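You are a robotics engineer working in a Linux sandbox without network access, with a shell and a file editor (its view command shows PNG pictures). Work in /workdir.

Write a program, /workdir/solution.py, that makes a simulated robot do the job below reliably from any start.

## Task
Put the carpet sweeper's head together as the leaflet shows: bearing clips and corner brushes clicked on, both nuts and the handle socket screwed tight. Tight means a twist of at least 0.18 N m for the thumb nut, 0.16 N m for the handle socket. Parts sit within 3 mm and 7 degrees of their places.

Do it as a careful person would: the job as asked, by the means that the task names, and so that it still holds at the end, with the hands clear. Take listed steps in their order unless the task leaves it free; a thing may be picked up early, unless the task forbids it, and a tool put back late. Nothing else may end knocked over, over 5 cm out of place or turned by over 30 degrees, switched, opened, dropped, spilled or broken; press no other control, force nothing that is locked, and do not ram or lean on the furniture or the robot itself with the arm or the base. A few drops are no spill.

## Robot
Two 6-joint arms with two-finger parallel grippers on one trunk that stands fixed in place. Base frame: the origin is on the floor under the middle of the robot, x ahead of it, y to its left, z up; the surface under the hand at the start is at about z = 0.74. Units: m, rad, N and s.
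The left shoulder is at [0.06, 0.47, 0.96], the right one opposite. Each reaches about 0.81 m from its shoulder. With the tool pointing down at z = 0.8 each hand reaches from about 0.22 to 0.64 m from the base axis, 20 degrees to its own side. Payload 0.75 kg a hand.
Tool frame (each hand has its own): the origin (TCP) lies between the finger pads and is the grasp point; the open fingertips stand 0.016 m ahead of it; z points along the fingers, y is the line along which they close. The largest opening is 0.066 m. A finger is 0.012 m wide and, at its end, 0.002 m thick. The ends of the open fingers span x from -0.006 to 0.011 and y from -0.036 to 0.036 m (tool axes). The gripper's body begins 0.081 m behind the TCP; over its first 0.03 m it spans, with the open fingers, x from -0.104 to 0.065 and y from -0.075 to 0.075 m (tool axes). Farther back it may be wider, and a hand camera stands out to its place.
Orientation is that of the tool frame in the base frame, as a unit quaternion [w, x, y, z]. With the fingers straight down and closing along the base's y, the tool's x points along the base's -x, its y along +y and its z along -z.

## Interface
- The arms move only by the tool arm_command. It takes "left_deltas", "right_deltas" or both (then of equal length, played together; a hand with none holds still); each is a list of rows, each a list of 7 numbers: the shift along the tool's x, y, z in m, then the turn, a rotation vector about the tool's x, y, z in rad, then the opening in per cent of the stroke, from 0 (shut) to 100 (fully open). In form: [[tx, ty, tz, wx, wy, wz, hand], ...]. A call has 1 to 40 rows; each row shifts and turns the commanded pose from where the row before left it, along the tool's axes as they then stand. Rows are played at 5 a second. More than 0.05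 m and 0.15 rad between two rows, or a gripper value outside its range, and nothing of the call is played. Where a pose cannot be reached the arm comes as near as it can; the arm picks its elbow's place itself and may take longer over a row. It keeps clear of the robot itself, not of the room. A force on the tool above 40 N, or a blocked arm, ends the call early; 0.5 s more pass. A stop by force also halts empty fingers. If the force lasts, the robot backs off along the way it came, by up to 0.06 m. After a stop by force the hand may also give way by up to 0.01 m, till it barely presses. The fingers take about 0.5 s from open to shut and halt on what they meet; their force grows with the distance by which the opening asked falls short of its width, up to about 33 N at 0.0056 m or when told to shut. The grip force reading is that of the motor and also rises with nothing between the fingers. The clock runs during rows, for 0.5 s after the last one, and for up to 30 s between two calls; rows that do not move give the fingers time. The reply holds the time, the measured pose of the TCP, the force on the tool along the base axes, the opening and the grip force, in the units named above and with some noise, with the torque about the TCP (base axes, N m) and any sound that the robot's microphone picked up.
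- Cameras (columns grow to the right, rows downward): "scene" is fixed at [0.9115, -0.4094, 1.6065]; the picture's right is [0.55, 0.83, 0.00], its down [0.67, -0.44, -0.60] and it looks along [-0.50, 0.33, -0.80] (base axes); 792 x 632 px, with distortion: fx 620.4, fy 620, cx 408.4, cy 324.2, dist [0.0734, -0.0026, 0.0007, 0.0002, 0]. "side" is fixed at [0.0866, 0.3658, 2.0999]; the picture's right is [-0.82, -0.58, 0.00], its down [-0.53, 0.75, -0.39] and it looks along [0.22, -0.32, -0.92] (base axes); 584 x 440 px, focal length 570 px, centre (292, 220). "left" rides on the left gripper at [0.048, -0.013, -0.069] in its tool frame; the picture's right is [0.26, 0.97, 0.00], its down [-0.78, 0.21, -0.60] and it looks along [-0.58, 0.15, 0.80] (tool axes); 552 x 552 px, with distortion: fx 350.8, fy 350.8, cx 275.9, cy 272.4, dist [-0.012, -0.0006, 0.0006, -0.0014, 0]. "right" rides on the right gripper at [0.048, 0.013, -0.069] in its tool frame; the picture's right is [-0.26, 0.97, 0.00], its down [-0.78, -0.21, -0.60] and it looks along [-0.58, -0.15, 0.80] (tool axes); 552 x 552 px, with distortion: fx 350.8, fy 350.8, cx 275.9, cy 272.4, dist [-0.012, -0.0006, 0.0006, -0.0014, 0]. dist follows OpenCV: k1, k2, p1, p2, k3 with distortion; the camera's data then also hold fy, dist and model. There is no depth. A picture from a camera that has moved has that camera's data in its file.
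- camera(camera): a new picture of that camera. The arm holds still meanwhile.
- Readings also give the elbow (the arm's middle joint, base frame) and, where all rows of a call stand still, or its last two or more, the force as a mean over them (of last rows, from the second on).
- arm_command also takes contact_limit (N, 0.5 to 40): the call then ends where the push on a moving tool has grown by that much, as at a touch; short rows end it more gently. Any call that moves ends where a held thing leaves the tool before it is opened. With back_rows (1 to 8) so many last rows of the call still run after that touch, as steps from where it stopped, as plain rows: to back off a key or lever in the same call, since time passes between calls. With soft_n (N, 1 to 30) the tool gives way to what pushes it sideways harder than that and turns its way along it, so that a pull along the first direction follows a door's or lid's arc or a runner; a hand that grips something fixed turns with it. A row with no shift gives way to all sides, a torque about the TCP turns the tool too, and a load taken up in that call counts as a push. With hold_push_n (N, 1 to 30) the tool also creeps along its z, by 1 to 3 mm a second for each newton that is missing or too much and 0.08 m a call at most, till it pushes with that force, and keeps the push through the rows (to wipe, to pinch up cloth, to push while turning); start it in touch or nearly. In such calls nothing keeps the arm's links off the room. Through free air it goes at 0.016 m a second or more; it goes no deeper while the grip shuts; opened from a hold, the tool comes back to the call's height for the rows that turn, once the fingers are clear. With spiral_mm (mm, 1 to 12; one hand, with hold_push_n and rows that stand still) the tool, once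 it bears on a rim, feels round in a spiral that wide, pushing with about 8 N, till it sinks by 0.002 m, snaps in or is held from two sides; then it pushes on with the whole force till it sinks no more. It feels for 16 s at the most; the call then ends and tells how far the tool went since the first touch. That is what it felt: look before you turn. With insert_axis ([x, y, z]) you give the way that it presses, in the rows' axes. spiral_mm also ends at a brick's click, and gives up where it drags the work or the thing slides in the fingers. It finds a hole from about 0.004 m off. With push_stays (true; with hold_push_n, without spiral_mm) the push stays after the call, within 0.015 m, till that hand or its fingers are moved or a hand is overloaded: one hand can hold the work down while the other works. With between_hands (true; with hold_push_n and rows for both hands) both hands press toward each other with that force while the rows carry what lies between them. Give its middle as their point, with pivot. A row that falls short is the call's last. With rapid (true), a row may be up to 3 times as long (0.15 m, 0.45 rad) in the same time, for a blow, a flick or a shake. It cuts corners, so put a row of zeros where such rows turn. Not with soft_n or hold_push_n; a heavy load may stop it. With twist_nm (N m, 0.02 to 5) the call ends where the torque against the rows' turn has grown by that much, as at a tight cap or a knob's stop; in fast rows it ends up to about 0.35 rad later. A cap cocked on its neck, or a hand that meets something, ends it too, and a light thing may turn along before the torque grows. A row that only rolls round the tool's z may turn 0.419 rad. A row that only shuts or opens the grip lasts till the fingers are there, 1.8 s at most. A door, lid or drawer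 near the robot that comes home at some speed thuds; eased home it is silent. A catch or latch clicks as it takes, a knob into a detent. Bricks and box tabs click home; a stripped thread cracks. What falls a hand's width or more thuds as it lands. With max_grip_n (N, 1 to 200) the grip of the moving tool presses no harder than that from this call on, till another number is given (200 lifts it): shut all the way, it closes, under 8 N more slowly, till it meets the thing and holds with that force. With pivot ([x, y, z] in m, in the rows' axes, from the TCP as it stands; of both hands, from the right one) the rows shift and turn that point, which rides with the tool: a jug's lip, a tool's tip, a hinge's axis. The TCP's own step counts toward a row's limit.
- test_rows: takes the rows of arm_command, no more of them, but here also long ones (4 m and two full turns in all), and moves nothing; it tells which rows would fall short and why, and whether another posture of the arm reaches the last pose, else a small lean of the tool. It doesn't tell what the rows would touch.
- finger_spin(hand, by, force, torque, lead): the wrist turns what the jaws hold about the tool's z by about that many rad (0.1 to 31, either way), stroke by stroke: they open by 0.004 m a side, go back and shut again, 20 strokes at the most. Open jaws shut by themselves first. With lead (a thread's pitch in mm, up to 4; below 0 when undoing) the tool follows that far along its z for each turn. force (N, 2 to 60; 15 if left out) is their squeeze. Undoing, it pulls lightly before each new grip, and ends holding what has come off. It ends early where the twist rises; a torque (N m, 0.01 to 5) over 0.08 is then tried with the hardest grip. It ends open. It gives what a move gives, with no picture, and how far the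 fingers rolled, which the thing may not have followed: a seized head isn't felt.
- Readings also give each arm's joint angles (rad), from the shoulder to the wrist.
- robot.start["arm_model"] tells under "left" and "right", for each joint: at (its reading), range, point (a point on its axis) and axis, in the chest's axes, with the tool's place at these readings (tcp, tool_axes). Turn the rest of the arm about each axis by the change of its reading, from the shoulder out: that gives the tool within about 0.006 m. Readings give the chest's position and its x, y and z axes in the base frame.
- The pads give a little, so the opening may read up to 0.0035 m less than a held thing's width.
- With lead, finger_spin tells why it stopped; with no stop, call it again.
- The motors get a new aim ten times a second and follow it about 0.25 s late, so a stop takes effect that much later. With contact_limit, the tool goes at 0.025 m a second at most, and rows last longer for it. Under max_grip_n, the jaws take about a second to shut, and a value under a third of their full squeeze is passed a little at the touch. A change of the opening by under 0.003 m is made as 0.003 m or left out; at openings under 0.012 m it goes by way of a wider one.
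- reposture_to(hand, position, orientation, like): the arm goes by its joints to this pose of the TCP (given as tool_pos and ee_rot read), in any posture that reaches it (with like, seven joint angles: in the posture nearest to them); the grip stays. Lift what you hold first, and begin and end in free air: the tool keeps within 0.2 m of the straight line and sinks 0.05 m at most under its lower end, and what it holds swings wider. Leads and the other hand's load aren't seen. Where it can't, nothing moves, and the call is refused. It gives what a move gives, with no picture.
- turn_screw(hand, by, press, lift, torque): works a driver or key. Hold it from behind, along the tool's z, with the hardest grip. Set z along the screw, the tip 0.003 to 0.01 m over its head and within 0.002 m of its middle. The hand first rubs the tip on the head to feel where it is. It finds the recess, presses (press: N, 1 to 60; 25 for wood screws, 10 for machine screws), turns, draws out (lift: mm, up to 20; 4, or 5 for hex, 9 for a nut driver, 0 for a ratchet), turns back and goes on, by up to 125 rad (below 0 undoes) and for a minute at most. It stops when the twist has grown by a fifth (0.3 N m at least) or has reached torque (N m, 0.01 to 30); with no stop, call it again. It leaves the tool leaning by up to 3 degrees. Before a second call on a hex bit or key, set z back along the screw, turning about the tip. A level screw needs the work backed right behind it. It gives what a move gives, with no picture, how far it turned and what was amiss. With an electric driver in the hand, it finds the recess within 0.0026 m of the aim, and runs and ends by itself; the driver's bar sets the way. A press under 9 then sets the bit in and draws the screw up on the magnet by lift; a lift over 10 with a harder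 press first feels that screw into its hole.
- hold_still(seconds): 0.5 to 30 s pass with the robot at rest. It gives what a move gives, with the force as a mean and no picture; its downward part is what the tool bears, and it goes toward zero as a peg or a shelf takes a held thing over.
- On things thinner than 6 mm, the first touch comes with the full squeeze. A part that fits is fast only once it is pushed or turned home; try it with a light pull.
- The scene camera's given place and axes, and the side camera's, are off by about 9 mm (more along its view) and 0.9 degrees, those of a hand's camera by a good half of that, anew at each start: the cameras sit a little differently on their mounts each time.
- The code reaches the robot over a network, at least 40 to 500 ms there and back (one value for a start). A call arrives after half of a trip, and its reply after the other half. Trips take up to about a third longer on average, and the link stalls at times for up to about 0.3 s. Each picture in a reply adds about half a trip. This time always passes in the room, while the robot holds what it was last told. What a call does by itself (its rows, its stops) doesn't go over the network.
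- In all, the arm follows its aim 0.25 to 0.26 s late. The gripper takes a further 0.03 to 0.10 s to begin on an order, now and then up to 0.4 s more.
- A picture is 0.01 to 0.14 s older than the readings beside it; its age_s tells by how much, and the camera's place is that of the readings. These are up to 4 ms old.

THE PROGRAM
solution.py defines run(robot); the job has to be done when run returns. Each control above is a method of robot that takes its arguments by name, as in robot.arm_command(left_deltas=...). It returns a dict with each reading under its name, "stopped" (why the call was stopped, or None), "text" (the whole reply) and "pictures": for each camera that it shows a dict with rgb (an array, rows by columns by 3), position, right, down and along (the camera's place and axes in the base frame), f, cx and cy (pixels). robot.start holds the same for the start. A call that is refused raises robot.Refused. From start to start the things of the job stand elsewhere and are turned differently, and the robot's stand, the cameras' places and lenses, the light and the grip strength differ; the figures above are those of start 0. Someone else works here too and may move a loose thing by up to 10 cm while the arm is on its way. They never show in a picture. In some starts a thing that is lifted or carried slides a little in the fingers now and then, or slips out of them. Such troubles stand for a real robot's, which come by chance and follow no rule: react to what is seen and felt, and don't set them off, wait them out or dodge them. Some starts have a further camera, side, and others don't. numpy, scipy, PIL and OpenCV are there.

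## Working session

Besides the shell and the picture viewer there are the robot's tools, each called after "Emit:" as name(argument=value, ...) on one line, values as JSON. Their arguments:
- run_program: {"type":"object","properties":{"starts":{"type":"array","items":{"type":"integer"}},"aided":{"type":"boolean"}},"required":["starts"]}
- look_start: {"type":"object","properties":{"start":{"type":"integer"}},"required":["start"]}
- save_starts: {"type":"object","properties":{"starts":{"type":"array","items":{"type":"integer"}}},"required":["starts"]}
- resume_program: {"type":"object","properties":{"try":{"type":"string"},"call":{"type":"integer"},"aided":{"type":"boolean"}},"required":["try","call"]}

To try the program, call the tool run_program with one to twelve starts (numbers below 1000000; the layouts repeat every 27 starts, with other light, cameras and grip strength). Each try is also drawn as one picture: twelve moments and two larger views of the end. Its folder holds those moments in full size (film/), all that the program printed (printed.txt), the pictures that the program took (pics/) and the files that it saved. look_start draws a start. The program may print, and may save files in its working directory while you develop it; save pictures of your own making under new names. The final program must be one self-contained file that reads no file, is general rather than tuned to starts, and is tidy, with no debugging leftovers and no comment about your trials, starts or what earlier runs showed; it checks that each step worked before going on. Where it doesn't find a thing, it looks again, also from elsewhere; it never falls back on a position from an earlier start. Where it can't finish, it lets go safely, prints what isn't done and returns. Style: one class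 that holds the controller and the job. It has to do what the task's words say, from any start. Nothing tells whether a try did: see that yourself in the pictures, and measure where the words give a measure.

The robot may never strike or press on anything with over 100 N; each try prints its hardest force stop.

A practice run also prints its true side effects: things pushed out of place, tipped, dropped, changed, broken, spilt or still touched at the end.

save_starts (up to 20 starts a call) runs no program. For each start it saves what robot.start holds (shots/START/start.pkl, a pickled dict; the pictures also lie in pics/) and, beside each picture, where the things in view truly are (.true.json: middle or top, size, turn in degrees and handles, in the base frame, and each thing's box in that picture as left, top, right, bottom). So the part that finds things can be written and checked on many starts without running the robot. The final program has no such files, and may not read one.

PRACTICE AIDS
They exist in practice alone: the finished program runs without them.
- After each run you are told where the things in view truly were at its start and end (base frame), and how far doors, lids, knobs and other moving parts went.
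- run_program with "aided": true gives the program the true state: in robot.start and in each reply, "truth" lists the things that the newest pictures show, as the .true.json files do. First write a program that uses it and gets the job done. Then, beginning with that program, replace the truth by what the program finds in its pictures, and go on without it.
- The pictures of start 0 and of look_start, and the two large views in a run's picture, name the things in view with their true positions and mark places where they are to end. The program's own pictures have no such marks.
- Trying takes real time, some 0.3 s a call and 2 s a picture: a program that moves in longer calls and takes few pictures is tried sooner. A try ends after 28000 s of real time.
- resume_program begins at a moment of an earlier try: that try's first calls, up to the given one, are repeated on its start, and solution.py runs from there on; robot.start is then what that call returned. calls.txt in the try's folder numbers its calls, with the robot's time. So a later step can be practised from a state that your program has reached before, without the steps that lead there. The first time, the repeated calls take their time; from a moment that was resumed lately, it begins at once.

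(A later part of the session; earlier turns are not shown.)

```bash
cd /workdir; cat src/kin.py src/dev.py
```

```text
import math
import numpy as np
import cv2

def rot(v):
    """Rotation matrix of a rotation vector."""
    return cv2.Rodrigues(np.asarray(v, float).reshape(3))[0]

def rotvec(R):
    """Rotation vector of a rotation matrix."""
    v = np.array([R[2, 1] - R[1, 2], R[0, 2] - R[2, 0], R[1, 0] - R[0, 1]]) / 2
    s, c = np.linalg.norm(v), (np.trace(R) - 1) / 2
    if s < 1e-4 and c < 0:
        return cv2.Rodrigues(np.ascontiguousarray(R, float))[0].ravel()
    return v * (math.atan2(s, c) / s) if s > 1e-12 else v

def rx(a):
    c, s = math.cos(a), math.sin(a)
    return np.array([[1, 0, 0], [0, c, -s], [0, s, c]])

def ry(a):
    c, s = math.cos(a), math.sin(a)
    return np.array([[c, 0, s], [0, 1, 0], [-s, 0, c]])

def rz(a):
    c, s = math.cos(a), math.sin(a)
    return np.array([[c, -s, 0], [s, c, 0], [0, 0, 1]])

def pose(p=(0, 0, 0), R=None):
    T = np.eye(4)
    T[:3, 3] = p
    if R is not None:
        T[:3, :3] = R
    return T

def inv(T):
    return pose(-T[:3, :3].T @ T[:3, 3], T[:3, :3].T)

def apply(T, P):
    return np.asarray(P, float) @ T[:3, :3].T + T[:3, 3]

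def unit(v):
    v = np.asarray(v, float)
    return v / (np.linalg.norm(v, axis=-1, keepdims=True) + 1e-12)

def quat_matrix(q):
    w, x, y, z = unit(q)
    return np.array([[1 - 2 * (y * y + z * z), 2 * (x * y - w * z), 2 * (x * z + w * y)],
                     [2 * (x * y + w * z), 1 - 2 * (x * x + z * z), 2 * (y * z - w * x)],
                     [2 * (x * z - w * y), 2 * (y * z + w * x), 1 - 2 * (x * x + y * y)]])

def wrap(a):
    return (a + np.pi) % (2 * np.pi) - np.pi

UPPER, FORE, HAND = math.hypot(0.3, 0.06), 0.3, 0.2
CRANK = math.atan2(0.06, 0.3)
SHOULDER = {'left': np.array([0.06, 0.47, 0.96]), 'right': np.array([0.06, -0.47, 0.96])}
SIGN = {'left': np.array([-1, 1, 1, -1, 1, -1.]), 'right': np.ones(6)}
LOW = np.array([-3.05, -1.81, CRANK, -3.05, -1.83, -3.05])
HIGH = np.array([3.05, 1.22, 3.1, 3.05, 2.19, 3.05])
FLANGE = ry(np.pi / 2)

def chain(hand, q):
    """Tool pose, and the points and axes of the six joints."""
    s = SHOULDER[hand]
    R0 = rz(q[0])
    elbow = s + R0 @ ry(q[1]) @ np.array([0.06, 0, 0.3])
    R2 = R0 @ ry(q[1] + q[2] - np.pi / 2)
    wrist = elbow + R2[:, 0] * FORE
    R3 = R2 @ rx(q[3])
    R4 = R3 @ ry(q[4])
    T = pose(wrist + R4[:, 0] * HAND, R4 @ rx(q[5]) @ FLANGE)
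    return T, np.array([s, s, elbow, wrist, wrist, wrist]), np.array([R0[:, 2], R0[:, 1], R0[:, 1], R2[:, 0], R3[:, 1], R4[:, 0]])

def fk(hand, q):
    return chain(hand, q)[0]

def jacobian(hand, q):
    T, P, A = chain(hand, q)
    return np.vstack([np.cross(A, T[:3, 3] - P).T, A.T])

def stretch(hand, T):
    return np.linalg.norm(T[:3, 3] - HAND * T[:3, 2] - SHOULDER[hand])

def ik(hand, T):
    """Joint angles for a tool pose, with the elbow up; None if out of reach."""
    w = T[:3, 3] - HAND * T[:3, 2] - SHOULDER[hand]
    d = math.sqrt(w @ w)
    if not 0.12 < d < UPPER + FORE:
        return None
    bend = math.acos((d * d - UPPER ** 2 - FORE ** 2) / (2 * UPPER * FORE))
    rise = math.asin(w[2] / d) + math.atan2(FORE * math.sin(bend), UPPER + FORE * math.cos(bend))
    q0, q1, q2 = math.atan2(w[1], w[0]), np.pi / 2 - CRANK - rise, bend + CRANK
    M = (rz(q0) @ ry(q1 + q2 - np.pi / 2)).T @ T[:3, :3] @ FLANGE.T
    return np.array([q0, q1, q2, math.atan2(M[1, 0], -M[2, 0]), math.acos(min(1, max(-1, M[0, 0]))), math.atan2(M[0, 1], M[0, 2])])
import pickle, time
import numpy as np
from kin import *
np.set_printoptions(precision=4,suppress=True,linewidth=170)
CAM={'left':pose([0.0478,-0.0128,-0.0692],np.array([[0.2557,0.9667,0],[-0.776,0.205,-0.5966],[-0.5766,0.1535,0.8025]]).T),
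     'right':pose([0.0478,0.0128,-0.0692],np.array([[-0.2557,0.9667,0],[-0.776,-0.205,-0.5966],[-0.5766,-0.1535,0.8025]]).T)}
for h in CAM: CAM[h][:3,:3]=rot(rotvec(CAM[h][:3,:3]))
HULL=np.array([[x,y,z] for x in(-0.104,0.065) for y in(-.075,.075) for z in(-.081,-.13)]+[[0,.036,.016],[0,-.036,.016]])
def tool(p,tilt,head,roll=0):
    "tool leaning by tilt toward heading; roll 0: camera underneath"
    return pose(p,rz(head)@ry(np.pi-tilt)@rz(roll))
def reachable(h,T,m=0.598):
    q=ik(h,T)
    return q is not None and stretch(h,T)<m and np.all(q>LOW+.05) and np.all(q<HIGH-.05) and q[4]>0.15
def look_pose(h,target,dirn,dist,zmin=0.85):
    best=None; rng=np.random.default_rng(0); target=np.array(target); dirn=unit(dirn)
    for i in range(6000):
        a=unit(dirn+rng.normal(size=3)*rng.choice([.05,.2,.5])); d=dist*np.exp(rng.normal()*.2)
        r=rng.uniform(-np.pi,np.pi)
        x=unit(np.cross(a,[.01,.02,1])); R=np.array([x,np.cross(a,x),a]).T@rz(r)@rx(-0.25)
        T=pose(target-a*d,R)@inv(CAM[h])
        if apply(T,HULL)[:,2].min()<zmin or not reachable(h,T): continue
        q=ik(h,T)
        c=(1-a@dirn)*8+np.log(d/dist)**2*4+0.01*q[5]**2+0.02*q[3]**2
        if best is None or c<best[0]: best=(c,T)
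    return best[1]
class Dev:
    def __init__(s,robot):
        s.robot=robot; s.r=robot.start; s.log=[]; s.g={}
        s.cmd={h:s.meas(h) for h in('left','right')}
        for h in s.cmd: s.g[h]=min(100,s.r[h+'_width']/0.066*100)
    def meas(s,h): return pose(s.r[h+'_tool_pos'],quat_matrix(s.r[h+'_ee_rot']))
    def qm(s,h): return np.delete(s.r[h+'_joint angles'],2)*SIGN[h]
    def rows(s,h,Ts,g):
        rows=[];C=s.cmd[h]
        for T in Ts:
            D=inv(C)@T; rows.append([float(x) for x in [*D[:3,3],*rotvec(D[:3,:3]),g]]); C=T
        return rows
    def play(s,h,Ts,g=None,quiet=False,**kw):
        if g is not None: s.g[h]=g
        for i in range(0,len(Ts),40):
            rows=s.rows(h,Ts[i:i+40],s.g[h])
            s.r=s.robot.arm_command(**{h+'_deltas':rows},**kw); s.cmd[h]=Ts[i:i+40][-1]
            s.log.append(dict(kind='move',h=h,cmd=s.cmd[h],r={k:v for k,v in s.r.items() if k!='pictures'}))
            if 'now the measured' in s.r['text']:
                for k in s.cmd: s.cmd[k]=s.meas(k)
            if s.r['stopped']: break
        M=s.meas(h)
        if not quiet: print(h,'t',s.r['time'],'at',M[:3,3],'err',(M[:3,3]-s.cmd[h][:3,3])*1e3,np.degrees(rotvec(M[:3,:3]@s.cmd[h][:3,:3].T)).round(2),'F',s.r[h+'_force'],'w',s.r[h+'_width'],s.r['stopped'] or '',s.extra())
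        return s.r
    def extra(s):
        std=('time','left_','right_','chest','left joints','right joints')
        return [l for l in s.r['text'].split('\n') if not l.startswith(std)]
    def joint(s,h,T,g=None,**kw):
        q0=ik(h,s.cmd[h]); q1=ik(h,T); n=1
        while True:
            Ts=[fk(h,q0+(q1-q0)*(i+1)/n) for i in range(n)]
            r=np.array(s.rows(h,Ts,0))
            if np.linalg.norm(r[:,:3],axis=1).max()<0.04 and np.linalg.norm(r[:,3:6],axis=1).max()<0.14: break
            n+=1
        return s.play(h,Ts+[Ts[-1]],g,**kw)
    def line(s,h,T,g=None,step=0.02,hold=1,**kw):
        A=s.cmd[h]; w=rotvec(A[:3,:3].T@T[:3,:3]); d=T[:3,3]-A[:3,3]
        n=int(max(np.linalg.norm(d)/step,np.linalg.norm(w)/0.12))+1
        Ts=[pose(A[:3,3]+d*(i+1)/n,A[:3,:3]@rot(w*(i+1)/n)) for i in range(n)]
        return s.play(h,Ts+[T]*hold,g,**kw)
    def pic(s,c,tag=''):
        r=s.robot.camera(camera=c); p=r['pictures'][c]
        s.log.append(dict(kind='pic',c=c,tag=tag,pic=p,r={k:v for k,v in s.r.items() if k!='pictures'},truth=r.get('truth')))
        return p
    def save(s): pickle.dump(s.log,open('log.pkl','wb'))
```

```bash
cd /workdir; cat src/vision.py; cat tools/models0.py
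```

```text
import numpy as np
import cv2
from kin import *

BOX = -1

def box(x, y, z, colour, edges=True):
    """A block between the given bounds, in mm."""
    b = np.array([x, y, z], float) / 1000
    return BOX, b.mean(1), np.abs(b[:, 1] - b[:, 0]) / 2, colour, edges

def cylinder(axis, span, radius, colour, at=(0, 0), edges=True):
    """A cylinder along an axis (0, 1 or 2), in mm; at holds its two other coordinates."""
    centre = np.insert(np.array(at, float), axis, np.mean(span)) / 1000
    half = np.insert(np.full(2, float(radius)), axis, abs(span[1] - span[0]) / 2) / 1000
    return axis, centre, half, colour, edges


class Shape:
    """A rigid thing made of blocks and cylinders, with points along its edges."""

    def __init__(self, solids, step=0.002):
        self.kind = np.array([s[0] for s in solids])
        self.centre = np.array([s[1] for s in solids])
        self.half = np.array([s[2] for s in solids])
        self.colour = np.array([s[3] for s in solids])
        self.sharp = np.array([s[4] for s in solids])
        self.round = (self.kind[:, None] != BOX) & (np.arange(3) != self.kind[:, None])
        self.step = step
        self.low, self.high = (self.centre - self.half).min(0), (self.centre + self.half).max(0)
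        found = [(np.full(len(u), i), u, t, a, b) for i in np.flatnonzero(self.sharp) for u, t, a, b in self._creases(i)]
        solid, u, tangent, a, b = (np.concatenate(v) for v in zip(*found))
        P = self.centre[solid] + u * self.half[solid]
        over_a, over_b = (self.filling(P + 2e-4 * d) for d in (a - b, b - a))
        seam = ((over_a >= 0) != (over_b >= 0)) & (np.maximum(over_a, over_b) == self.colour[solid])
        seam &= self.filling(P + 2e-4 * (a + b)) < 0
        keep = ~seam & ((over_a < 0) | (over_b < 0))
        self.creases = solid[keep], u[keep], tangent[keep]

    def _spaced(self, half):
        n = max(1, round(2 * half / self.step))
        return (np.arange(n) + 0.5) / n * 2 - 1

    def _creases(self, i):
        E, k = np.eye(3), self.kind[i]
        if k == BOX:
            for k in range(3):
                s = self._spaced(self.half[i, k])[:, None]
                for a in (E[k - 1], -E[k - 1]):
                    for b in (E[k - 2], -E[k - 2]):
                        yield s * E[k] + a + b, 0 * s + E[k], 0 * s + a, 0 * s + b
        else:
            s = np.pi * self._spaced(max(np.pi * self.half[i, k - 1], 5 * self.step))[:, None]
            out = np.cos(s) * E[k - 1] + np.sin(s) * E[k - 2]
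            for a in (E[k], -E[k]):
                yield out + a, np.cross(E[k], out), 0 * s + a, out

    def filling(self, P, margin=0.0):
        """Colour of the solid that each point lies in, or -1."""
        u = (P[:, None] - self.centre) / (self.half + margin)
        inside = (np.abs(u).max(2) < 1) & ((u * u * self.round).sum(2) < 1)
        return np.where(inside.any(1), self.colour[inside.argmax(1)], -1)

    def distance(self, P):
        """Distance of each point from the shape, 0 within it."""
        d = np.abs(P[:, None] - self.centre)
        flat = np.maximum(d - self.half, 0) * ~self.round
        radial = np.maximum(np.linalg.norm(d * self.round, axis=2) - (self.half * self.round).max(1), 0)
        return np.sqrt((flat ** 2).sum(2) + radial ** 2).min(1)

    def edges(self, eye):
        """Creases and the cylinders' outlines as seen from eye: solid, unit coordinates, tangent."""
        parts, E = [self.creases], np.eye(3)
        for i in np.flatnonzero((self.kind != BOX) & self.sharp):
            k = self.kind[i]
            v = (eye - self.centre[i]) / self.half[i] * self.round[i]
            d2 = v @ v
            if d2 > 1.05:
                s = self._spaced(self.half[i, k])[:, None]
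                for side in (-1, 1):
                    out = (v + side * np.sqrt(d2 - 1) * np.cross(E[k], v)) / d2
                    parts.append((np.full(len(s), i), s * E[k] + out, 0 * s + E[k]))
        return [np.concatenate(v) for v in zip(*parts)]

    def cast(self, eye, rays, shrink=0.0):
        """For each ray, how many of its lengths away it meets the shape, and in which solid."""
        rays = np.where(np.abs(rays) < 1e-9, 1e-9, rays)
        depth, solid = np.full(len(rays), np.inf), np.zeros(len(rays), int)
        a, b = (self.low - eye) / rays, (self.high - eye) / rays
        near = np.flatnonzero(np.maximum(np.minimum(a, b).max(1), 0) < np.maximum(a, b).min(1))
        if not len(near):
            return depth, solid
        half = np.maximum(self.half - shrink, 1e-5)
        o = (eye - self.centre) / half
        enter, leave = 0.0, np.inf
        for k in range(3):
            scale = half[:, k] / rays[near, k, None]
            enter = np.maximum(enter, -o[:, k] * scale - np.abs(scale))
            leave = np.minimum(leave, -o[:, k] * scale + np.abs(scale))
        c = np.flatnonzero(self.kind != BOX)
        if len(c):
            A = rays[near] ** 2 @ (self.round[c] / half[c] ** 2).T
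            B = rays[near] @ (o[c] * self.round[c] / half[c]).T
            disc = B * B - A * ((o[c] ** 2 * self.round[c]).sum(1) - 1)
            root = np.sqrt(np.maximum(disc, 0))
            enter[:, c] = np.maximum(enter[:, c], (-B - root) / A)
            leave[:, c] = np.minimum(leave[:, c], (-B + root) / A)
        enter = np.where(enter < leave, enter, np.inf)
        solid[near] = enter.argmin(1)
        depth[near] = enter.min(1)
        return depth, solid


class Body:
    """Something with a pose: a thing, or the camera of one picture."""

    def __init__(self, T, shape=None, name=''):
        self.T, self.shape, self.name = T, shape, name


class View(Body):
    """A picture, with its camera's pose and the pixels that the hand leaves free."""

    def __init__(self, picture):
        R = rot(rotvec(np.array([picture['right'], picture['down'], picture['along']]).T))
        super().__init__(pose(picture['position'], R))
        self.told = self.T.copy()
        self.f = np.array([picture['f'], picture.get('fy', picture['f'])])
        self.c = np.array([picture['cx'], picture['cy']]) - 0.0
        self.dist = np.array(picture.get('dist', [0] * 5), float)
        self.rgb = np.asarray(picture['rgb'])
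        self.tone = cv2.GaussianBlur(np.log(self.rgb.astype(np.float32) + 22), (0, 0), 0.7)
        self.free = np.zeros(self.rgb.shape[:2], np.uint8)
        self.free[3:-3, 3:-3] = 1

    def pixels(self, X):
        """Pixels of points given in the camera's axes."""
        p = X[:, :2] / np.maximum(X[:, 2:], 1e-3)
        x, y = p.T
        r2 = np.minimum(x * x + y * y, 4)
        k1, k2, p1, p2 = self.dist[:4]
        p = p * (1 + k1 * r2 + k2 * r2 * r2)[:, None]
        p += np.stack([2 * p1 * x * y + p2 * (r2 + 2 * x * x), p1 * (r2 + 2 * y * y) + 2 * p2 * x * y], 1)
        return p * self.f + self.c

    def project(self, P):
        return self.pixels(apply(inv(self.T), np.atleast_2d(P)))

    def rays(self, uv):
        """Directions through pixels, in the base frame."""
        uv = np.atleast_2d(uv).astype(float)
        X = np.ones((len(uv), 3))
        X[:, :2] = (uv - self.c) / self.f
        for _ in range(2):
            X[:, :2] += (uv - self.pixels(X)) / self.f
        return X @ self.T[:3, :3].T

    def on_level(self, uv, z):
        d = self.rays(uv)
        return self.T[:3, 3] + d * ((z - self.T[2, 3]) / np.minimum(d[:, 2:], -1e-3))

    def is_free(self, uv):
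        h, w = self.free.shape
        u, v = np.clip(uv + 0.5, 0, [w - 1, h - 1]).astype(int).T
        return self.free[v, u] > 0

    def cast(self, bodies, rays, shrink=0.0):
        """Depth, colour and number of the body that each ray meets first."""
        depth, colour, which = np.full(len(rays), np.inf), np.full(len(rays), -1), np.full(len(rays), -1)
        for i, b in enumerate(bodies):
            d, solid = b.shape.cast(apply(inv(b.T), self.T[:3, 3]), rays @ b.T[:3, :3], shrink)
            nearer = d < depth
            depth[nearer], colour[nearer], which[nearer] = d[nearer], b.shape.colour[solid[nearer]], i
        return depth, colour, which


def sample(image, uv):
    return cv2.remap(image, uv[..., 0].astype(np.float32), uv[..., 1].astype(np.float32), cv2.INTER_LINEAR, borderMode=cv2.BORDER_REPLICATE)


class Edges:
    """The edge points of a body that a view should show, and the picture's edges near each."""

    def __init__(self, view, body, others, reach, spacing=2.5):
        self.view, self.body, shape = view, body, body.shape
        M = inv(view.T) @ body.T
        solid, u, tangent = shape.edges(inv(M)[:3, 3])
        P = shape.centre[solid] + u * shape.half[solid]
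        X = apply(M, P)
        uv = view.pixels(X)
        along = (view.pixels(X + 1e-4 * tangent @ M[:3, :3].T) - uv) * (shape.step / 1e-4)
        length = np.linalg.norm(along, axis=1)
        turn = np.arange(len(P)) * 0.618034 % 1
        k = np.flatnonzero((X[:, 2] > 0.02) & view.is_free(uv) & (turn * spacing < length))
        scene = [body] + [b for b in others if b is not body]
        k = k[view.cast(scene, X[k] @ view.T[:3, :3].T, 1.5e-4)[0] > 1 - 6e-4 / X[k, 2]]
        self.solid, self.u, self.P, self.uv, along = solid[k], u[k], P[k], uv[k], unit(along[k])
        self.normal = along[:, ::-1] * [1, -1]
        self.count = len(k)
        if self.count:
            self.sides = [view.cast(scene, view.rays(self.uv + s * self.normal))[1] for s in (-1.5, 1.5)]
            self._search(along, reach)

    def _search(self, along, reach):
        steps = np.arange(-reach - 3, reach + 4)
        line = self.uv[:, None] + steps[:, None] * self.normal[:, None]
        tones = [sample(self.view.tone, line + s * along[:, None]) for s in (-1.5, 0, 1.5)]
        tone = sum(tones) / 3
        slope = np.linalg.norm(tone[:, 3:-1] - tone[:, 1:-3], axis=2)
        before, here, after = slope[:, :-2], slope[:, 1:-1], slope[:, 2:]
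        cross = np.linalg.norm(tones[2] - tones[0], axis=2)[:, 3:-3]
        strength = np.maximum(here - 0.7 * cross - 0.03, 0) * (here >= before) * (here > after)
        strength = strength / (strength + 0.15) * self.view.is_free(line[:, 3:-3].reshape(-1, 2)).reshape(here.shape)
        strength *= self._likely(line)
        offset = steps[3:-3] + 0.5 * (after - before) / np.maximum(2 * here - before - after, 1e-6)
        best = np.argsort(-strength, axis=1)[:, :2 + reach // 3]
        self.strength = np.take_along_axis(strength, best, 1)
        self.offset = np.clip(np.take_along_axis(offset, best, 1), -reach - 1, reach + 1)

    def _likely(self, line):
        return 1

    def linear(self, sigma):
        """Residuals, weights and their derivatives for the body's and the camera's pose."""
        M = inv(self.view.T) @ self.body.T
        X = apply(M, self.P)
        miss = ((self.view.pixels(X) - self.uv) * self.normal).sum(1)[:, None] - self.offset
        w = self.strength * np.exp(-0.5 * (miss / sigma) ** 2)
        total = w.sum(1)
        g = self.normal * self.view.f / X[:, 2:]
        g = np.column_stack([g, -(g * X[:, :2]).sum(1) / X[:, 2]])
        h = g @ M[:3, :3]
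        return (w * miss).sum(1) / (total + 1e-9), total / (total + 0.12), np.hstack([h, np.cross(self.P, h)]), np.hstack([-g, np.cross(g, X)])

    def support(self):
        """Share of the edge points that have an edge of the picture on them."""
        return self.linear(1.0)[1].mean() if self.count else 0.0


def step_of(d):
    return pose(d[:3], rot(d[3:]))

def gap(A, B):
    """The step that leads from pose A to pose B, in A's axes."""
    D = inv(A) @ B
    return np.concatenate([D[:3, 3], rotvec(D[:3, :3])])

def spread(T, shift, turn):
    """Prior of a pose: it lies within so many m and rad of T, along and about the base's axes."""
    W = np.zeros((6, 6))
    W[:3, :3] = T[:3, :3] / (np.ones(3) * shift)[:, None]
    W[3:, 3:] = T[:3, :3] / (np.ones(3) * turn)[:, None]
    return T.copy(), W.T @ W

def adjust(groups, priors, sigmas):
    """Move the bodies and cameras named in priors till the model's edges lie on the picture's."""
    at = {b: slice(6 * i, 6 * i + 6) for i, b in enumerate(priors)}
    for sigma in sigmas:
        H, g = np.zeros((6 * len(at),) * 2), np.zeros(6 * len(at))
        for b, (T, W) in priors.items():
            H[at[b], at[b]] += W
            g[at[b]] += W @ gap(T, b.T)
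        for e in groups:
            if e.count:
                r, w, *J = e.linear(sigma)
                w = w / (4 * sigma ** 2)
                links = [(at[b], j) for b, j in zip((e.body, e.view), J) if b in at]
                for a, Ja in links:
                    g[a] += Ja.T @ (w * r)
                    for b, Jb in links:
                        H[a, b] += Ja.T @ (w[:, None] * Jb)
        d = -np.linalg.solve(H, g)
        for b in at:
            b.T = b.T @ step_of(d[at[b]])
    return H

def fit(views, bodies, others, priors, reaches=(8, 3)):
    """Match the bodies' edges in the views, searching ever more narrowly."""
    for reach in reaches:
        groups = [Edges(v, b, others, reach) for v in views for b in bodies]
        sigmas = np.geomspace(max(reach / 2, 1), max(reach / 6, 0.8), 6)
        adjust(groups, priors, sigmas)
    return groups
from vision import *
MAT,TABLE,DARK,WOOD,YELLOW,BLUE,RED,METAL,CREAM,BRASS,GREY,ANY=range(12)
PM=(-1,1)
P=dict(bx=87,by=99.5,H=34,S=93.5,px=80,py=126.5,pz=24.6,pr=3,bl=65,bo=113,bI=103,bh=14,no=101,ni=91,nl=84,bi=72,iw=70,iw2=73,ow=96.5,ex=87,ex2=72.5,ey=133.6,ez=13,ez0=9,ws=32.4,w=3.1,sz=23,wb=6,fx=19,fz=8,fz0=6,
 cr=7,cz=54,sr=3,bp=2.5,b0=14,b1=22,b00=0,g0=20,g1=22,g2=27,g3=29,gy=64,gz=32,
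 mx0=-230,mx1=120,my0=-430,my1=430,
 wcx=-25.5,wcy=-220,wcw=12,wc0=10.5,wc1=14.5,wch=27,rcx=65,rcy=-310,rcw=12,rc0=68,rc1=72,rch=27,
 ycx=-140,ycy=-60,ycw=20,yc0=42,yc1=52,ych=10,ycH=14,ycw0=13,ccx=-140,ccy=160,cc0=50,cc1=62,ccw=12,ccg=2.5,cch=14,
 rr=11,rl=64,ra=2.5,rcr=7,rcl=77,wr=23,ww=6,whr=15,whw=6.5,wbr=5,wbw=9,wa=2.5,
 kz=8,kx=4.5,ky=2,kl=11,kly=4.5,ph=34,pt=2,ptw=4,ptx=15,cb=27,cpl=66,cpt=1.2,cpi=58,hr=8,hh=37,hw=13,hx=92,hy=104.5,hhr=4,hrx=92.5,yt=6,ybr=11,ybz=20,ysr=4,yhr=4,nr=13.2,nh=3,kr=11,kL=35,kh=4,kH=8)
def build(P):
    class p: pass
    p.__dict__  # noqa
    for k,v in P.items(): setattr(p,k,v)
    S={}
    f=[]
    for s in PM:
        f+=[box((s*p.bi,s*p.bx),(-p.by,p.by),(p.b00,p.H),DARK),box((s*p.fx,s*p.bi),(-p.iw,p.iw),(p.fz0,p.fz),DARK),
            cylinder(2,(p.H,p.cz),p.cr,DARK,(s*80,0)),cylinder(2,(p.cz,p.S),p.sr,METAL,(s*80,0)),
            box((-p.ex,-p.ex2),(s*p.by,s*p.ey),(p.ez0,p.ez),DARK),cylinder(2,(p.ez,p.pz),p.pr,METAL,(-p.px,s*p.py)),
            box((s*p.bx,s*(p.bx+p.bp)),(-p.by-p.bp,p.by+p.bp),(p.b0,p.b1),DARK),box((-p.bx,p.bx),(s*p.by,s*(p.by+p.bp)),(p.b0,p.b1),DARK),
            box((-p.bi,p.bi),(s*p.iw,s*p.iw2),(p.wb,p.sz),DARK),box((-p.bi,p.bi),(s*p.ow,s*p.by),(p.wb,p.sz),DARK),
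            box((-p.ws+p.w,p.ws-p.w),(s*p.ow,s*p.by),(p.sz,p.H),DARK)]
        for t in PM:
            f+=[box((t*(p.ws+p.w),t*p.bi),(s*p.ow,s*p.by),(p.sz,p.H),DARK),box((t*(p.ws+p.w),t*p.bi),(s*p.iw,s*p.iw2),(p.sz,p.H),DARK),box((t*p.w,t*(p.ws-p.w)),(s*p.iw,s*p.iw2),(p.sz,p.H),DARK),
                box((t*p.g0,t*p.g1),(s*p.gy,s*p.iw),(p.fz,p.gz),DARK),box((t*p.g2,t*p.g3),(s*p.gy,s*p.iw),(p.fz,p.gz),DARK)]
    S['frame']=f
    m=[box((p.mx0,p.mx1),(p.my0,p.my1),(-0.3,0),MAT),box((p.mx0,p.mx1),(p.my0,p.my1),(-8,-0.3),WOOD)]
    for s in PM:
        m+=[box((s*p.ni,s*p.no),(-p.nl,p.nl),(0,p.bh),WOOD),box((-p.bl,p.bl),(s*p.bI,s*p.bo),(0,p.bh),WOOD)]
        m+=[box((p.wcx-p.wcw,p.wcx+p.wcw),(p.wcy-58*i+s*p.wc0,p.wcy-58*i+s*p.wc1),(0,p.wch),WOOD) for i in range(4)]
        m+=[box((p.rcx-p.rcw,p.rcx+p.rcw),(p.rcy+s*p.rc0,p.rcy+s*p.rc1),(0,p.rch),WOOD),box((p.ycx-p.ycw,p.ycx+p.ycw),(p.ycy+s*p.yc0,p.ycy+s*p.yc1),(0,p.ych),WOOD)]
        m+=[box((p.ccx-60*i+t*p.ccg,p.ccx-60*i+t*p.ccw),(p.ccy+s*p.cc0,p.ccy+s*p.cc1),(0,p.cch),WOOD) for i in range(2) for t in PM]
    S['board']=m
    S['roller']=[cylinder(1,(-p.rl,p.rl),p.rr,WOOD),cylinder(1,(-80,80),p.ra,METAL),cylinder(1,(-p.rl+3,p.rl-3),18,ANY,edges=False)]+[cylinder(1,(s*p.rcl,s*92),p.rcr,DARK) for s in PM]
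    S['wheel']=[cylinder(1,(-p.ww,p.ww),p.wr,DARK),cylinder(1,(-p.whw,p.whw),p.whr,CREAM),cylinder(1,(-p.wbw,p.wbw),p.wbr,CREAM),cylinder(1,(-14.5,14.5),p.wa,METAL)]
    S['clip']=[box((-11,11),(-4.5,4.5),(p.kz-14,14),YELLOW)]+[box((s*p.kx,s*p.kl),(t*p.ky,t*p.kly),(-14,p.kz-14),YELLOW) for s in PM for t in PM]
    S['pan']=[box((-19,19),(-68.5,68.5),(-23,-21),BLUE),box((-p.ptx,p.ptx),(-p.ptw,p.ptw),(-21,23),BLUE)]+[b for s in PM for b in(box((s*(19-p.pt),s*19),(-68.5,68.5),(-21,p.ph-23),BLUE),box((p.pt-19,19-p.pt),(s*(68.5-p.pt),s*68.5),(-21,p.ph-23),BLUE))]
    S['comb']=[box((-3.5,3.5),(-69,69),(p.cb-20,20),GREY),box((-p.cpt,p.cpt),(-p.cpi,p.cpi),(-14,p.cb-20),ANY,False)]+[box((-p.cpt,p.cpt),(s*p.cpi,s*p.cpl),(-20,p.cb-20),GREY) for s in PM]
    S['brush']=[cylinder(2,(-5,11),p.hr,CREAM),cylinder(2,(-11,-5),17,ANY,edges=False)]
    S['hood']=[box((-p.hx,p.hx),(-p.hy,p.hy),(-24.5,p.hh-24.5),RED),box((-p.hrx,p.hrx),(-p.hw,p.hw),(p.hh-24.5,24.5),RED)]+[cylinder(2,(24,24.55),p.hhr,DARK,(s*80,0)) for s in PM]
    S['yoke']=[box((-12,12),(-92,92),(-17,p.yt-17),METAL),cylinder(2,(p.yt-17,p.ybz-17),p.ybr,METAL),cylinder(2,(p.ybz-17,17),p.ysr,METAL)]+[cylinder(2,(p.yt-17.5,p.yt-16.95),p.yhr,DARK,(0,s*80)) for s in PM]
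    S['nut']=[cylinder(2,(-7,7),p.nr,BRASS),cylinder(2,(-7.05,7.05),p.nh,DARK)]
    S['socket']=[cylinder(2,(-p.kL,p.kL),p.kr,DARK),cylinder(2,(-p.kL-.05,0),p.kh,ANY),cylinder(2,(0,p.kL+.05),p.kH,ANY)]
    return S
```

View /workdir/start0/pics/000_scene.png

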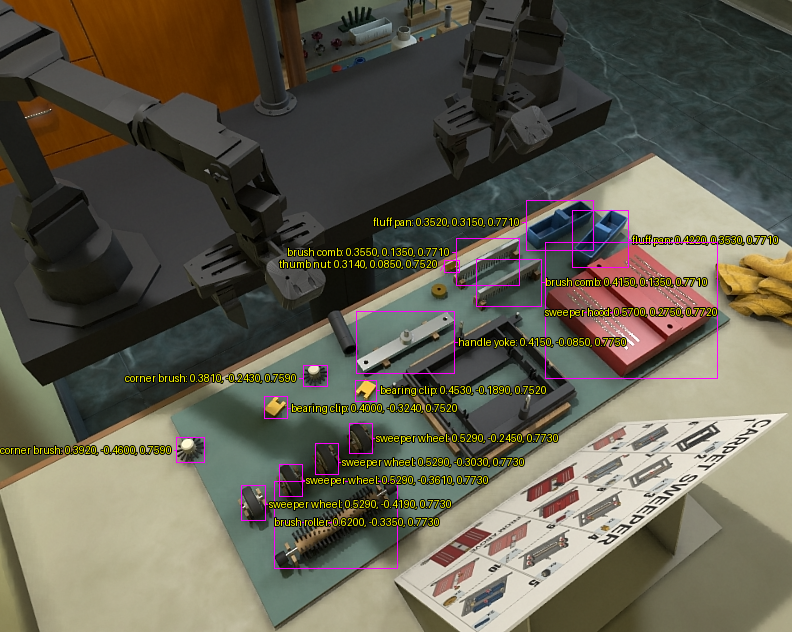

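```bash
cd /workdir; ls v | head -100; ls runs/005_start3 runs/005_start3/p; cat tools/fit1.py tools/fit0.py tools/draw.py tools/tri.py tools/mos.py tools/zoom.py
```

```text
a.png
b.png
ba1.pkl
cams0.pkl
m0.png
m12.png
m18.png
m24.png
m6.png
runs/005_start3:
calls.txt
film
film.png
log.pkl
p
pics
printed.txt
solution.py

runs/005_start3/p:
00l.png
01l.png
02l.png
03l.png
04l.png
05l.png
06l.png
07l.png
08l.png
09l.png
10l.png
11l.png
12l.png
13l.png
14l.png
15l.png
16l.png
17l.png
18l.png
19l.png
20r.png
21r.png
22r.png
23r.png
24r.png
25r.png
26r.png
27r.png
28r.png
29r.png
30r.png
31r.png
32r.png
33r.png
34r.png
35r.png
36r.png
37r.png
38r.png
39r.png
40r.png
41r.png
42r.png
43r.png
44r.png
45s.png
import sys; sys.path.insert(0,'/workdir/tools')
from fit0 import *
from scipy.optimize import least_squares
for v,T in zip(V,pickle.load(open('v/cams0.pkl','rb'))): v.T=T
for v in V: v.q=ik(v.hand,v.told@inv(CAM[v.hand]))
def kinfit(ids,h,verbose=True):
    def model(x,v):
        q=v.q+x[:6]; T,Pn,A=chain(h,q)
        arm=lambda k,p:np.cross(p-Pn[k],[0,0,-1])@A[k]
        com=(Pn[3]+T[:3,3])/2
        q=q+np.array([0,x[12]*(arm(1,com)+arm(1,Pn[2])*1.5),x[13]*arm(2,com),x[14]*arm(3,com),x[15]*arm(4,com),0])
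        return fk(h,q)@CAM[h]@step_of(x[6:12])
    def res(x): return np.concatenate([gap(model(x,V[i]),V[i].T)/([.001]*3+[.005]*3) for i in ids]+[x/np.array([.05]*6+[.005]*3+[.01]*3+[.2]*4)])
    s=least_squares(res,np.zeros(16),loss='soft_l1')
    if verbose:
        print(h,s.x)
        for i in ids: print(i,gap(model(s.x,V[i]),V[i].T)*1000,V[i].q.round(2))
    return lambda v:model(s.x,v)
def ba(P,B,V,priors,reach,free=True):
    names=list(P); S0={k:Shape(v) for k,v in build(P).items()}
    for b in B: b.shape=S0[b.name]
    G=[Edges(v,b,B,reach,4) for v in V for b in B]; G=[g for g in G if g.count]
    arr=lambda P:{k:(np.array([s[1] for s in v]),np.array([s[2] for s in v])) for k,v in build(P).items()}
    A0=arr(P); dA={k:[] for k in A0}
    for j,n in enumerate(names):
        A=arr({**P,n:P[n]+.1})
        for k in A:
            dc,dh=(A[k][0]-A0[k][0])*10,(A[k][1]-A0[k][1])*10
            if np.abs(dc).max()+np.abs(dh).max()>1e-9: dA[k].append((j,dc,dh))
    at={b:np.arange(6)+6*i+len(names) for i,b in enumerate(priors)}; N=len(names)+6*len(at)
    for sigma in np.geomspace(max(reach/2,1),max(reach/6,.8),5):
        H=np.zeros((N,N)); g=np.zeros(N); A=arr(P)
        H[:len(names),:len(names)]+=np.eye(len(names))*(1/1.0**2 if free else 1e6)
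        for b,(T,W) in priors.items(): H[np.ix_(at[b],at[b])]+=W; g[at[b]]+=W@gap(T,b.T)
        for e in G:
            c,h=A[e.body.name]; e.P=c[e.solid]+e.u*h[e.solid]
            r,w,Jb,Jc=e.linear(sigma); w=w/(4*sigma**2)
            js=[j for j,_,_ in dA[e.body.name]]; Jp=np.stack([((dc[e.solid]+e.u*dh[e.solid])*Jb[:,:3]).sum(1) for _,dc,dh in dA[e.body.name]],1)
            J=np.hstack([Jp,Jb,Jc]); ix=np.concatenate([js,at[e.body],at[e.view]])
            H[np.ix_(ix,ix)]+=J.T@(w[:,None]*J); g[ix]+=J.T@(w*r)
        d=-np.linalg.solve(H,g)
        for j,n in enumerate(names): P[n]+=d[j]
        for b in at: b.T=b.T@step_of(d[at[b]])
    print(reach,sum(g.support()*g.count for g in G)/sum(g.count for g in G))
if __name__=='__main__':
    good={'left':[0,1,2,3,4,5,6,7,9,11,17,19],'right':[20,21,22,24,25,26,27,28,29,35,37]}
    pri={b:spread(b.T,[.0004,.0004,.0003],.004) for b in B}
    pri[B[0]]=spread(B[0].T,1e-5,1e-5); pri[B[1]]=spread(B[1].T,[.002,.002,1e-5],[1e-4,1e-4,.01])
    for it in range(2):
        M={h:kinfit(good[h],h,False) for h in good}
        for i,v in enumerate(V):
            if i not in good[v.hand]: v.T=M[v.hand](v)
            pri[v]=spread(M[v.hand](v),.003,.012)
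        for reach in (14,10,7,5,4): ba(P,B,V,pri,reach,reach<14)
        good={h:[i for i,v in enumerate(V) if v.hand==h] for h in good}
    for h in good: kinfit(good[h],h)
    print({k:round(float(v),1) for k,v in P.items()})
    pickle.dump((P,[v.T for v in V],[b.T for b in B]),open('v/ba1.pkl','wb'))
    ids=[0,4,10,12,14,16,30,32,36]
    mosaic([overlay(V[i],B,s=1.15) for i in ids],3,'v/a.png',ids)
import sys; sys.path.insert(0,'/workdir/tools')
from tri import *
from models0 import *
from draw import *
E=loadpics('runs/005_start3')[:39]
free={}
for h in('left','right'):
    m=np.percentile([e['pic']['rgb'].max(2) for e in E if e['c']==h],80,axis=0)
    m=(m<62).astype(np.uint8); m=cv2.morphologyEx(m,cv2.MORPH_OPEN,np.ones((5,5))); n,l,st,_=cv2.connectedComponentsWithStats(m)
    out=np.zeros_like(m)
    for i in range(1,n):
        if st[i,4]>5000: cv2.fillConvexPoly(out,cv2.convexHull(np.argwhere(l==i)[:,::-1].astype(np.int32)),1)
    free[h]=1-cv2.dilate(out,np.ones((13,13)))
V=[View(e['pic']) for e in E]
for v,e in zip(V,E): v.free&=free[e['c']]; v.hand=e['c']
S={k:Shape(v) for k,v in build(P).items()}
B=[Body(pose([.505,.025,.748]),S['board'],'board'),Body(pose([.505,.025,.748]),S['frame'],'frame'),Body(pose([.57,-.285,.773]),S['roller'],'roller')]
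B+=[Body(pose([.4795,-.195-.058*i,.773]),S['wheel'],'wheel') for i in range(4)]
B+=[Body(pose([x,.365,.771]),S['pan'],'pan') for x in(.302,.372)]+[Body(pose([x,.185,.771]),S['comb'],'comb') for x in(.305,.365)]
B+=[Body(pose([.52,.325,.7725]),S['hood'],'hood'),Body(pose([.365,-.035,.775]),S['yoke'],'yoke'),Body(pose([.272,.041,.755]),S['nut'],'nut')]
B+=[Body(pose([.295,-.294,.759]),S['brush'],'brush'),Body(pose([.277,-.386,.759]),S['brush'],'brush')]
B+=[Body(pose([.426,-.182,.7525],rz(np.radians(175-90+180))@rx(np.pi/2)),S['clip'],'clip'),Body(pose([.587,-.16,.7525],rz(np.radians(63+90))@rx(np.pi/2)),S['clip'],'clip')]
def coarse(v,bodies):
    # best image shift and roll of the model's edges over the gradient
    gx=cv2.Sobel(v.tone,cv2.CV_32F,1,0)/4; gy=cv2.Sobel(v.tone,cv2.CV_32F,0,1)/4
    G=[Edges(v,b,bodies,1,6) for b in bodies]; G=[g for g in G if g.count]
    uv=np.vstack([g.uv for g in G]); n=np.vstack([g.normal for g in G])
    maps=[]
    for a in np.arange(8)*np.pi/8:
        m=np.linalg.norm(gx*np.cos(a)+gy*np.sin(a),axis=2)-np.linalg.norm(-gx*np.sin(a)+gy*np.cos(a),axis=2)-.03; m=np.maximum(m,0); m=m/(m+.15)*v.free
        maps.append(np.pad(cv2.GaussianBlur(cv2.dilate(m.astype(np.float32),np.ones((3,3))),(0,0),2),80))
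    k=np.round(np.arctan2(n[:,1],n[:,0])%np.pi/(np.pi/8)).astype(int)%8; best=(0,)
    for r in np.arange(-.12,.121,.015):
      for s in (.92,.96,1,1.04,1.08):
        q=np.round((uv-v.c)@rz(r)[:2,:2].T*s+v.c).astype(int).clip(0,551)
        acc=sum(maps[kk][y+10:y+151:2,x+10:x+151:2] for kk,(x,y) in zip(k,q))
        if acc.max()>best[0]: i=np.unravel_index(acc.argmax(),acc.shape); best=(acc.max(),(uv-v.c)@rz(r)[:2,:2].T*s+v.c+[i[1]*2-70,i[0]*2-70])
    W=np.vstack([apply(g.body.T,g.P) for g in G]); Ti=inv(v.T)
    ok,r,t=cv2.solvePnP(W,best[1],np.array([[v.f[0],0,v.c[0]],[0,v.f[1],v.c[1]],[0,0,1]]),v.dist,rotvec(Ti[:3,:3]).reshape(3,1).copy(),Ti[:3,3].reshape(3,1).copy(),True)
    v.T=inv(pose(t.ravel(),rot(r)))
if __name__=='__main__':
    for i,v in enumerate(V):
        t=time.time(); coarse(v,B)
        G=fit([v],B,B,{v:spread(v.told,.03,.1)},(14,8,4)); n=sum(g.count for g in G)
        print(i,v.hand,gap(v.told,v.T),n,round(sum(g.support()*g.count for g in G)/n,2),round(time.time()-t,1))
    pickle.dump([v.T for v in V],open('v/cams0.pkl','wb'))
    ids=[0,4,10,12,14,16,30,32,36]
    mosaic([overlay(V[i],B,s=1.2) for i in ids],3,'v/a.png',ids)
from vision import *
def overlay(view,bodies,others=None,s=2,crop=None,gamma=0.65,groups=None):
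    im=cv2.resize(((view.rgb[:,:,::-1]/255.)**gamma*255).astype(np.uint8),None,fx=s,fy=s,interpolation=cv2.INTER_CUBIC)
    for b in bodies:
        e=Edges(view,b,bodies if others is None else others,3,spacing=1.5)
        if not e.count: continue
        w=e.linear(1.0)[1]
        for (u,v),k in zip(e.uv,w): cv2.circle(im,(int((u+.5)*s*16-8),int((v+.5)*s*16-8)),12,(0,255,0) if k>.4 else (255,0,255),-1,cv2.LINE_AA,4)
    if crop: im=im[int(crop[1]*s):int(crop[3]*s),int(crop[0]*s):int(crop[2]*s)]
    return im
def mosaic(ims,ncol,out,labels=None):
    H=max(i.shape[0] for i in ims); W=max(i.shape[1] for i in ims)
    n=-(-len(ims)//ncol); M=np.zeros((n*H,ncol*W,3),np.uint8)
    for k,i in enumerate(ims):
        i=i.copy()
        if labels: cv2.putText(i,str(labels[k]),(5,18),0,0.6,(0,255,255),2)
        M[k//ncol*H:k//ncol*H+i.shape[0],k%ncol*W:k%ncol*W+i.shape[1]]=i
    cv2.imwrite(out,M)
import sys,pickle; sys.path.insert(0,'/workdir/src')
from dev import *
def loadpics(run):
    return [e for e in pickle.load(open(run+'/log.pkl','rb')) if e['kind']=='pic']
def campose(p): return pose(p['position'],rot(rotvec(np.array([p['right'],p['down'],p['along']]).T)))
def KD(c): return np.array([[c['f'],0,c['cx']],[0,c.get('fy',c['f']),c['cy']],[0,0,1.]]), np.array(c.get('dist',[0]*5),float)
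import sys, cv2, numpy as np
out=sys.argv[1]; ncol=int(sys.argv[2]); s=float(sys.argv[3]); fs=sys.argv[4:]
ims=[]
for f in fs:
    im=cv2.imread(f); im=cv2.resize(im,None,fx=s,fy=s,interpolation=cv2.INTER_CUBIC if s>1 else cv2.INTER_AREA)
    cv2.putText(im,f.split('/')[-1][:-4],(5,18),0,0.6,(0,255,255),2); ims.append(im)
H=max(i.shape[0] for i in ims); W=max(i.shape[1] for i in ims)
n=-(-len(ims)//ncol); M=np.zeros((n*H,ncol*W,3),np.uint8)
for k,i in enumerate(ims): M[k//ncol*H:k//ncol*H+i.shape[0],k%ncol*W:k%ncol*W+i.shape[1]]=i
cv2.imwrite(out,M)
import sys, cv2, numpy as np
# zoom.py out gamma scale file:x0,y0,x1,y1 ...
out=sys.argv[1]; g=float(sys.argv[2]); s=float(sys.argv[3]); ims=[]
for a in sys.argv[4:]:
    f,b=a.split(':'); x0,y0,x1,y1=map(int,b.split(','))
    im=cv2.imread(f)[y0:y1,x0:x1]/255.
    im=np.clip(im*(1/g),0,1)**0.6
    im=(np.clip(cv2.resize(im,None,fx=s,fy=s,interpolation=cv2.INTER_CUBIC),0,1)*255).astype(np.uint8)
    for x in range((x0+19)//20*20,x1,20): cv2.line(im,(int((x-x0+.5)*s),0),(int((x-x0+.5)*s),8),(0,255,255)); cv2.putText(im,str(x),(int((x-x0)*s)-10,20),0,.4,(0,255,255))
    for y in range((y0+19)//20*20,y1,20): cv2.line(im,(0,int((y-y0+.5)*s)),(8,int((y-y0+.5)*s)),(0,255,255)); cv2.putText(im,str(y),(10,int((y-y0)*s)+5),0,.4,(0,255,255))
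    ims.append(im)
W=max(i.shape[1] for i in ims)
cv2.imwrite(out,np.vstack([np.pad(i,((0,4),(0,W-i.shape[1]),(0,0))) for i in ims]))
```

```bash
cd /workdir; python tools/mos.py v/a.png 3 1.0 runs/005_start3/p/{00l,04l,10l,12l,14l,16l,30r,32r,36r}.png; ls runs/004_start0 runs/003_start0 runs/004_start0/p runs/003_start0/p runs/007_start3/p
```

```text
runs/003_start0:
calls.txt
film
film.png
pics
printed.txt
solution.py

runs/004_start0:
calls.txt
film
film.png
log.pkl
pics
printed.txt
solution.py

runs/007_start3/p:
00r.png
01r.png
02l.png
03r.png
04l.png
05r.png
06l.png
07l.png
08l.png
09l.png
10l.png
11r.png
12l.png
13l.pngls: cannot access 'runs/004_start0/p': No such file or directory
ls: cannot access 'runs/003_start0/p': No such file or directory
```

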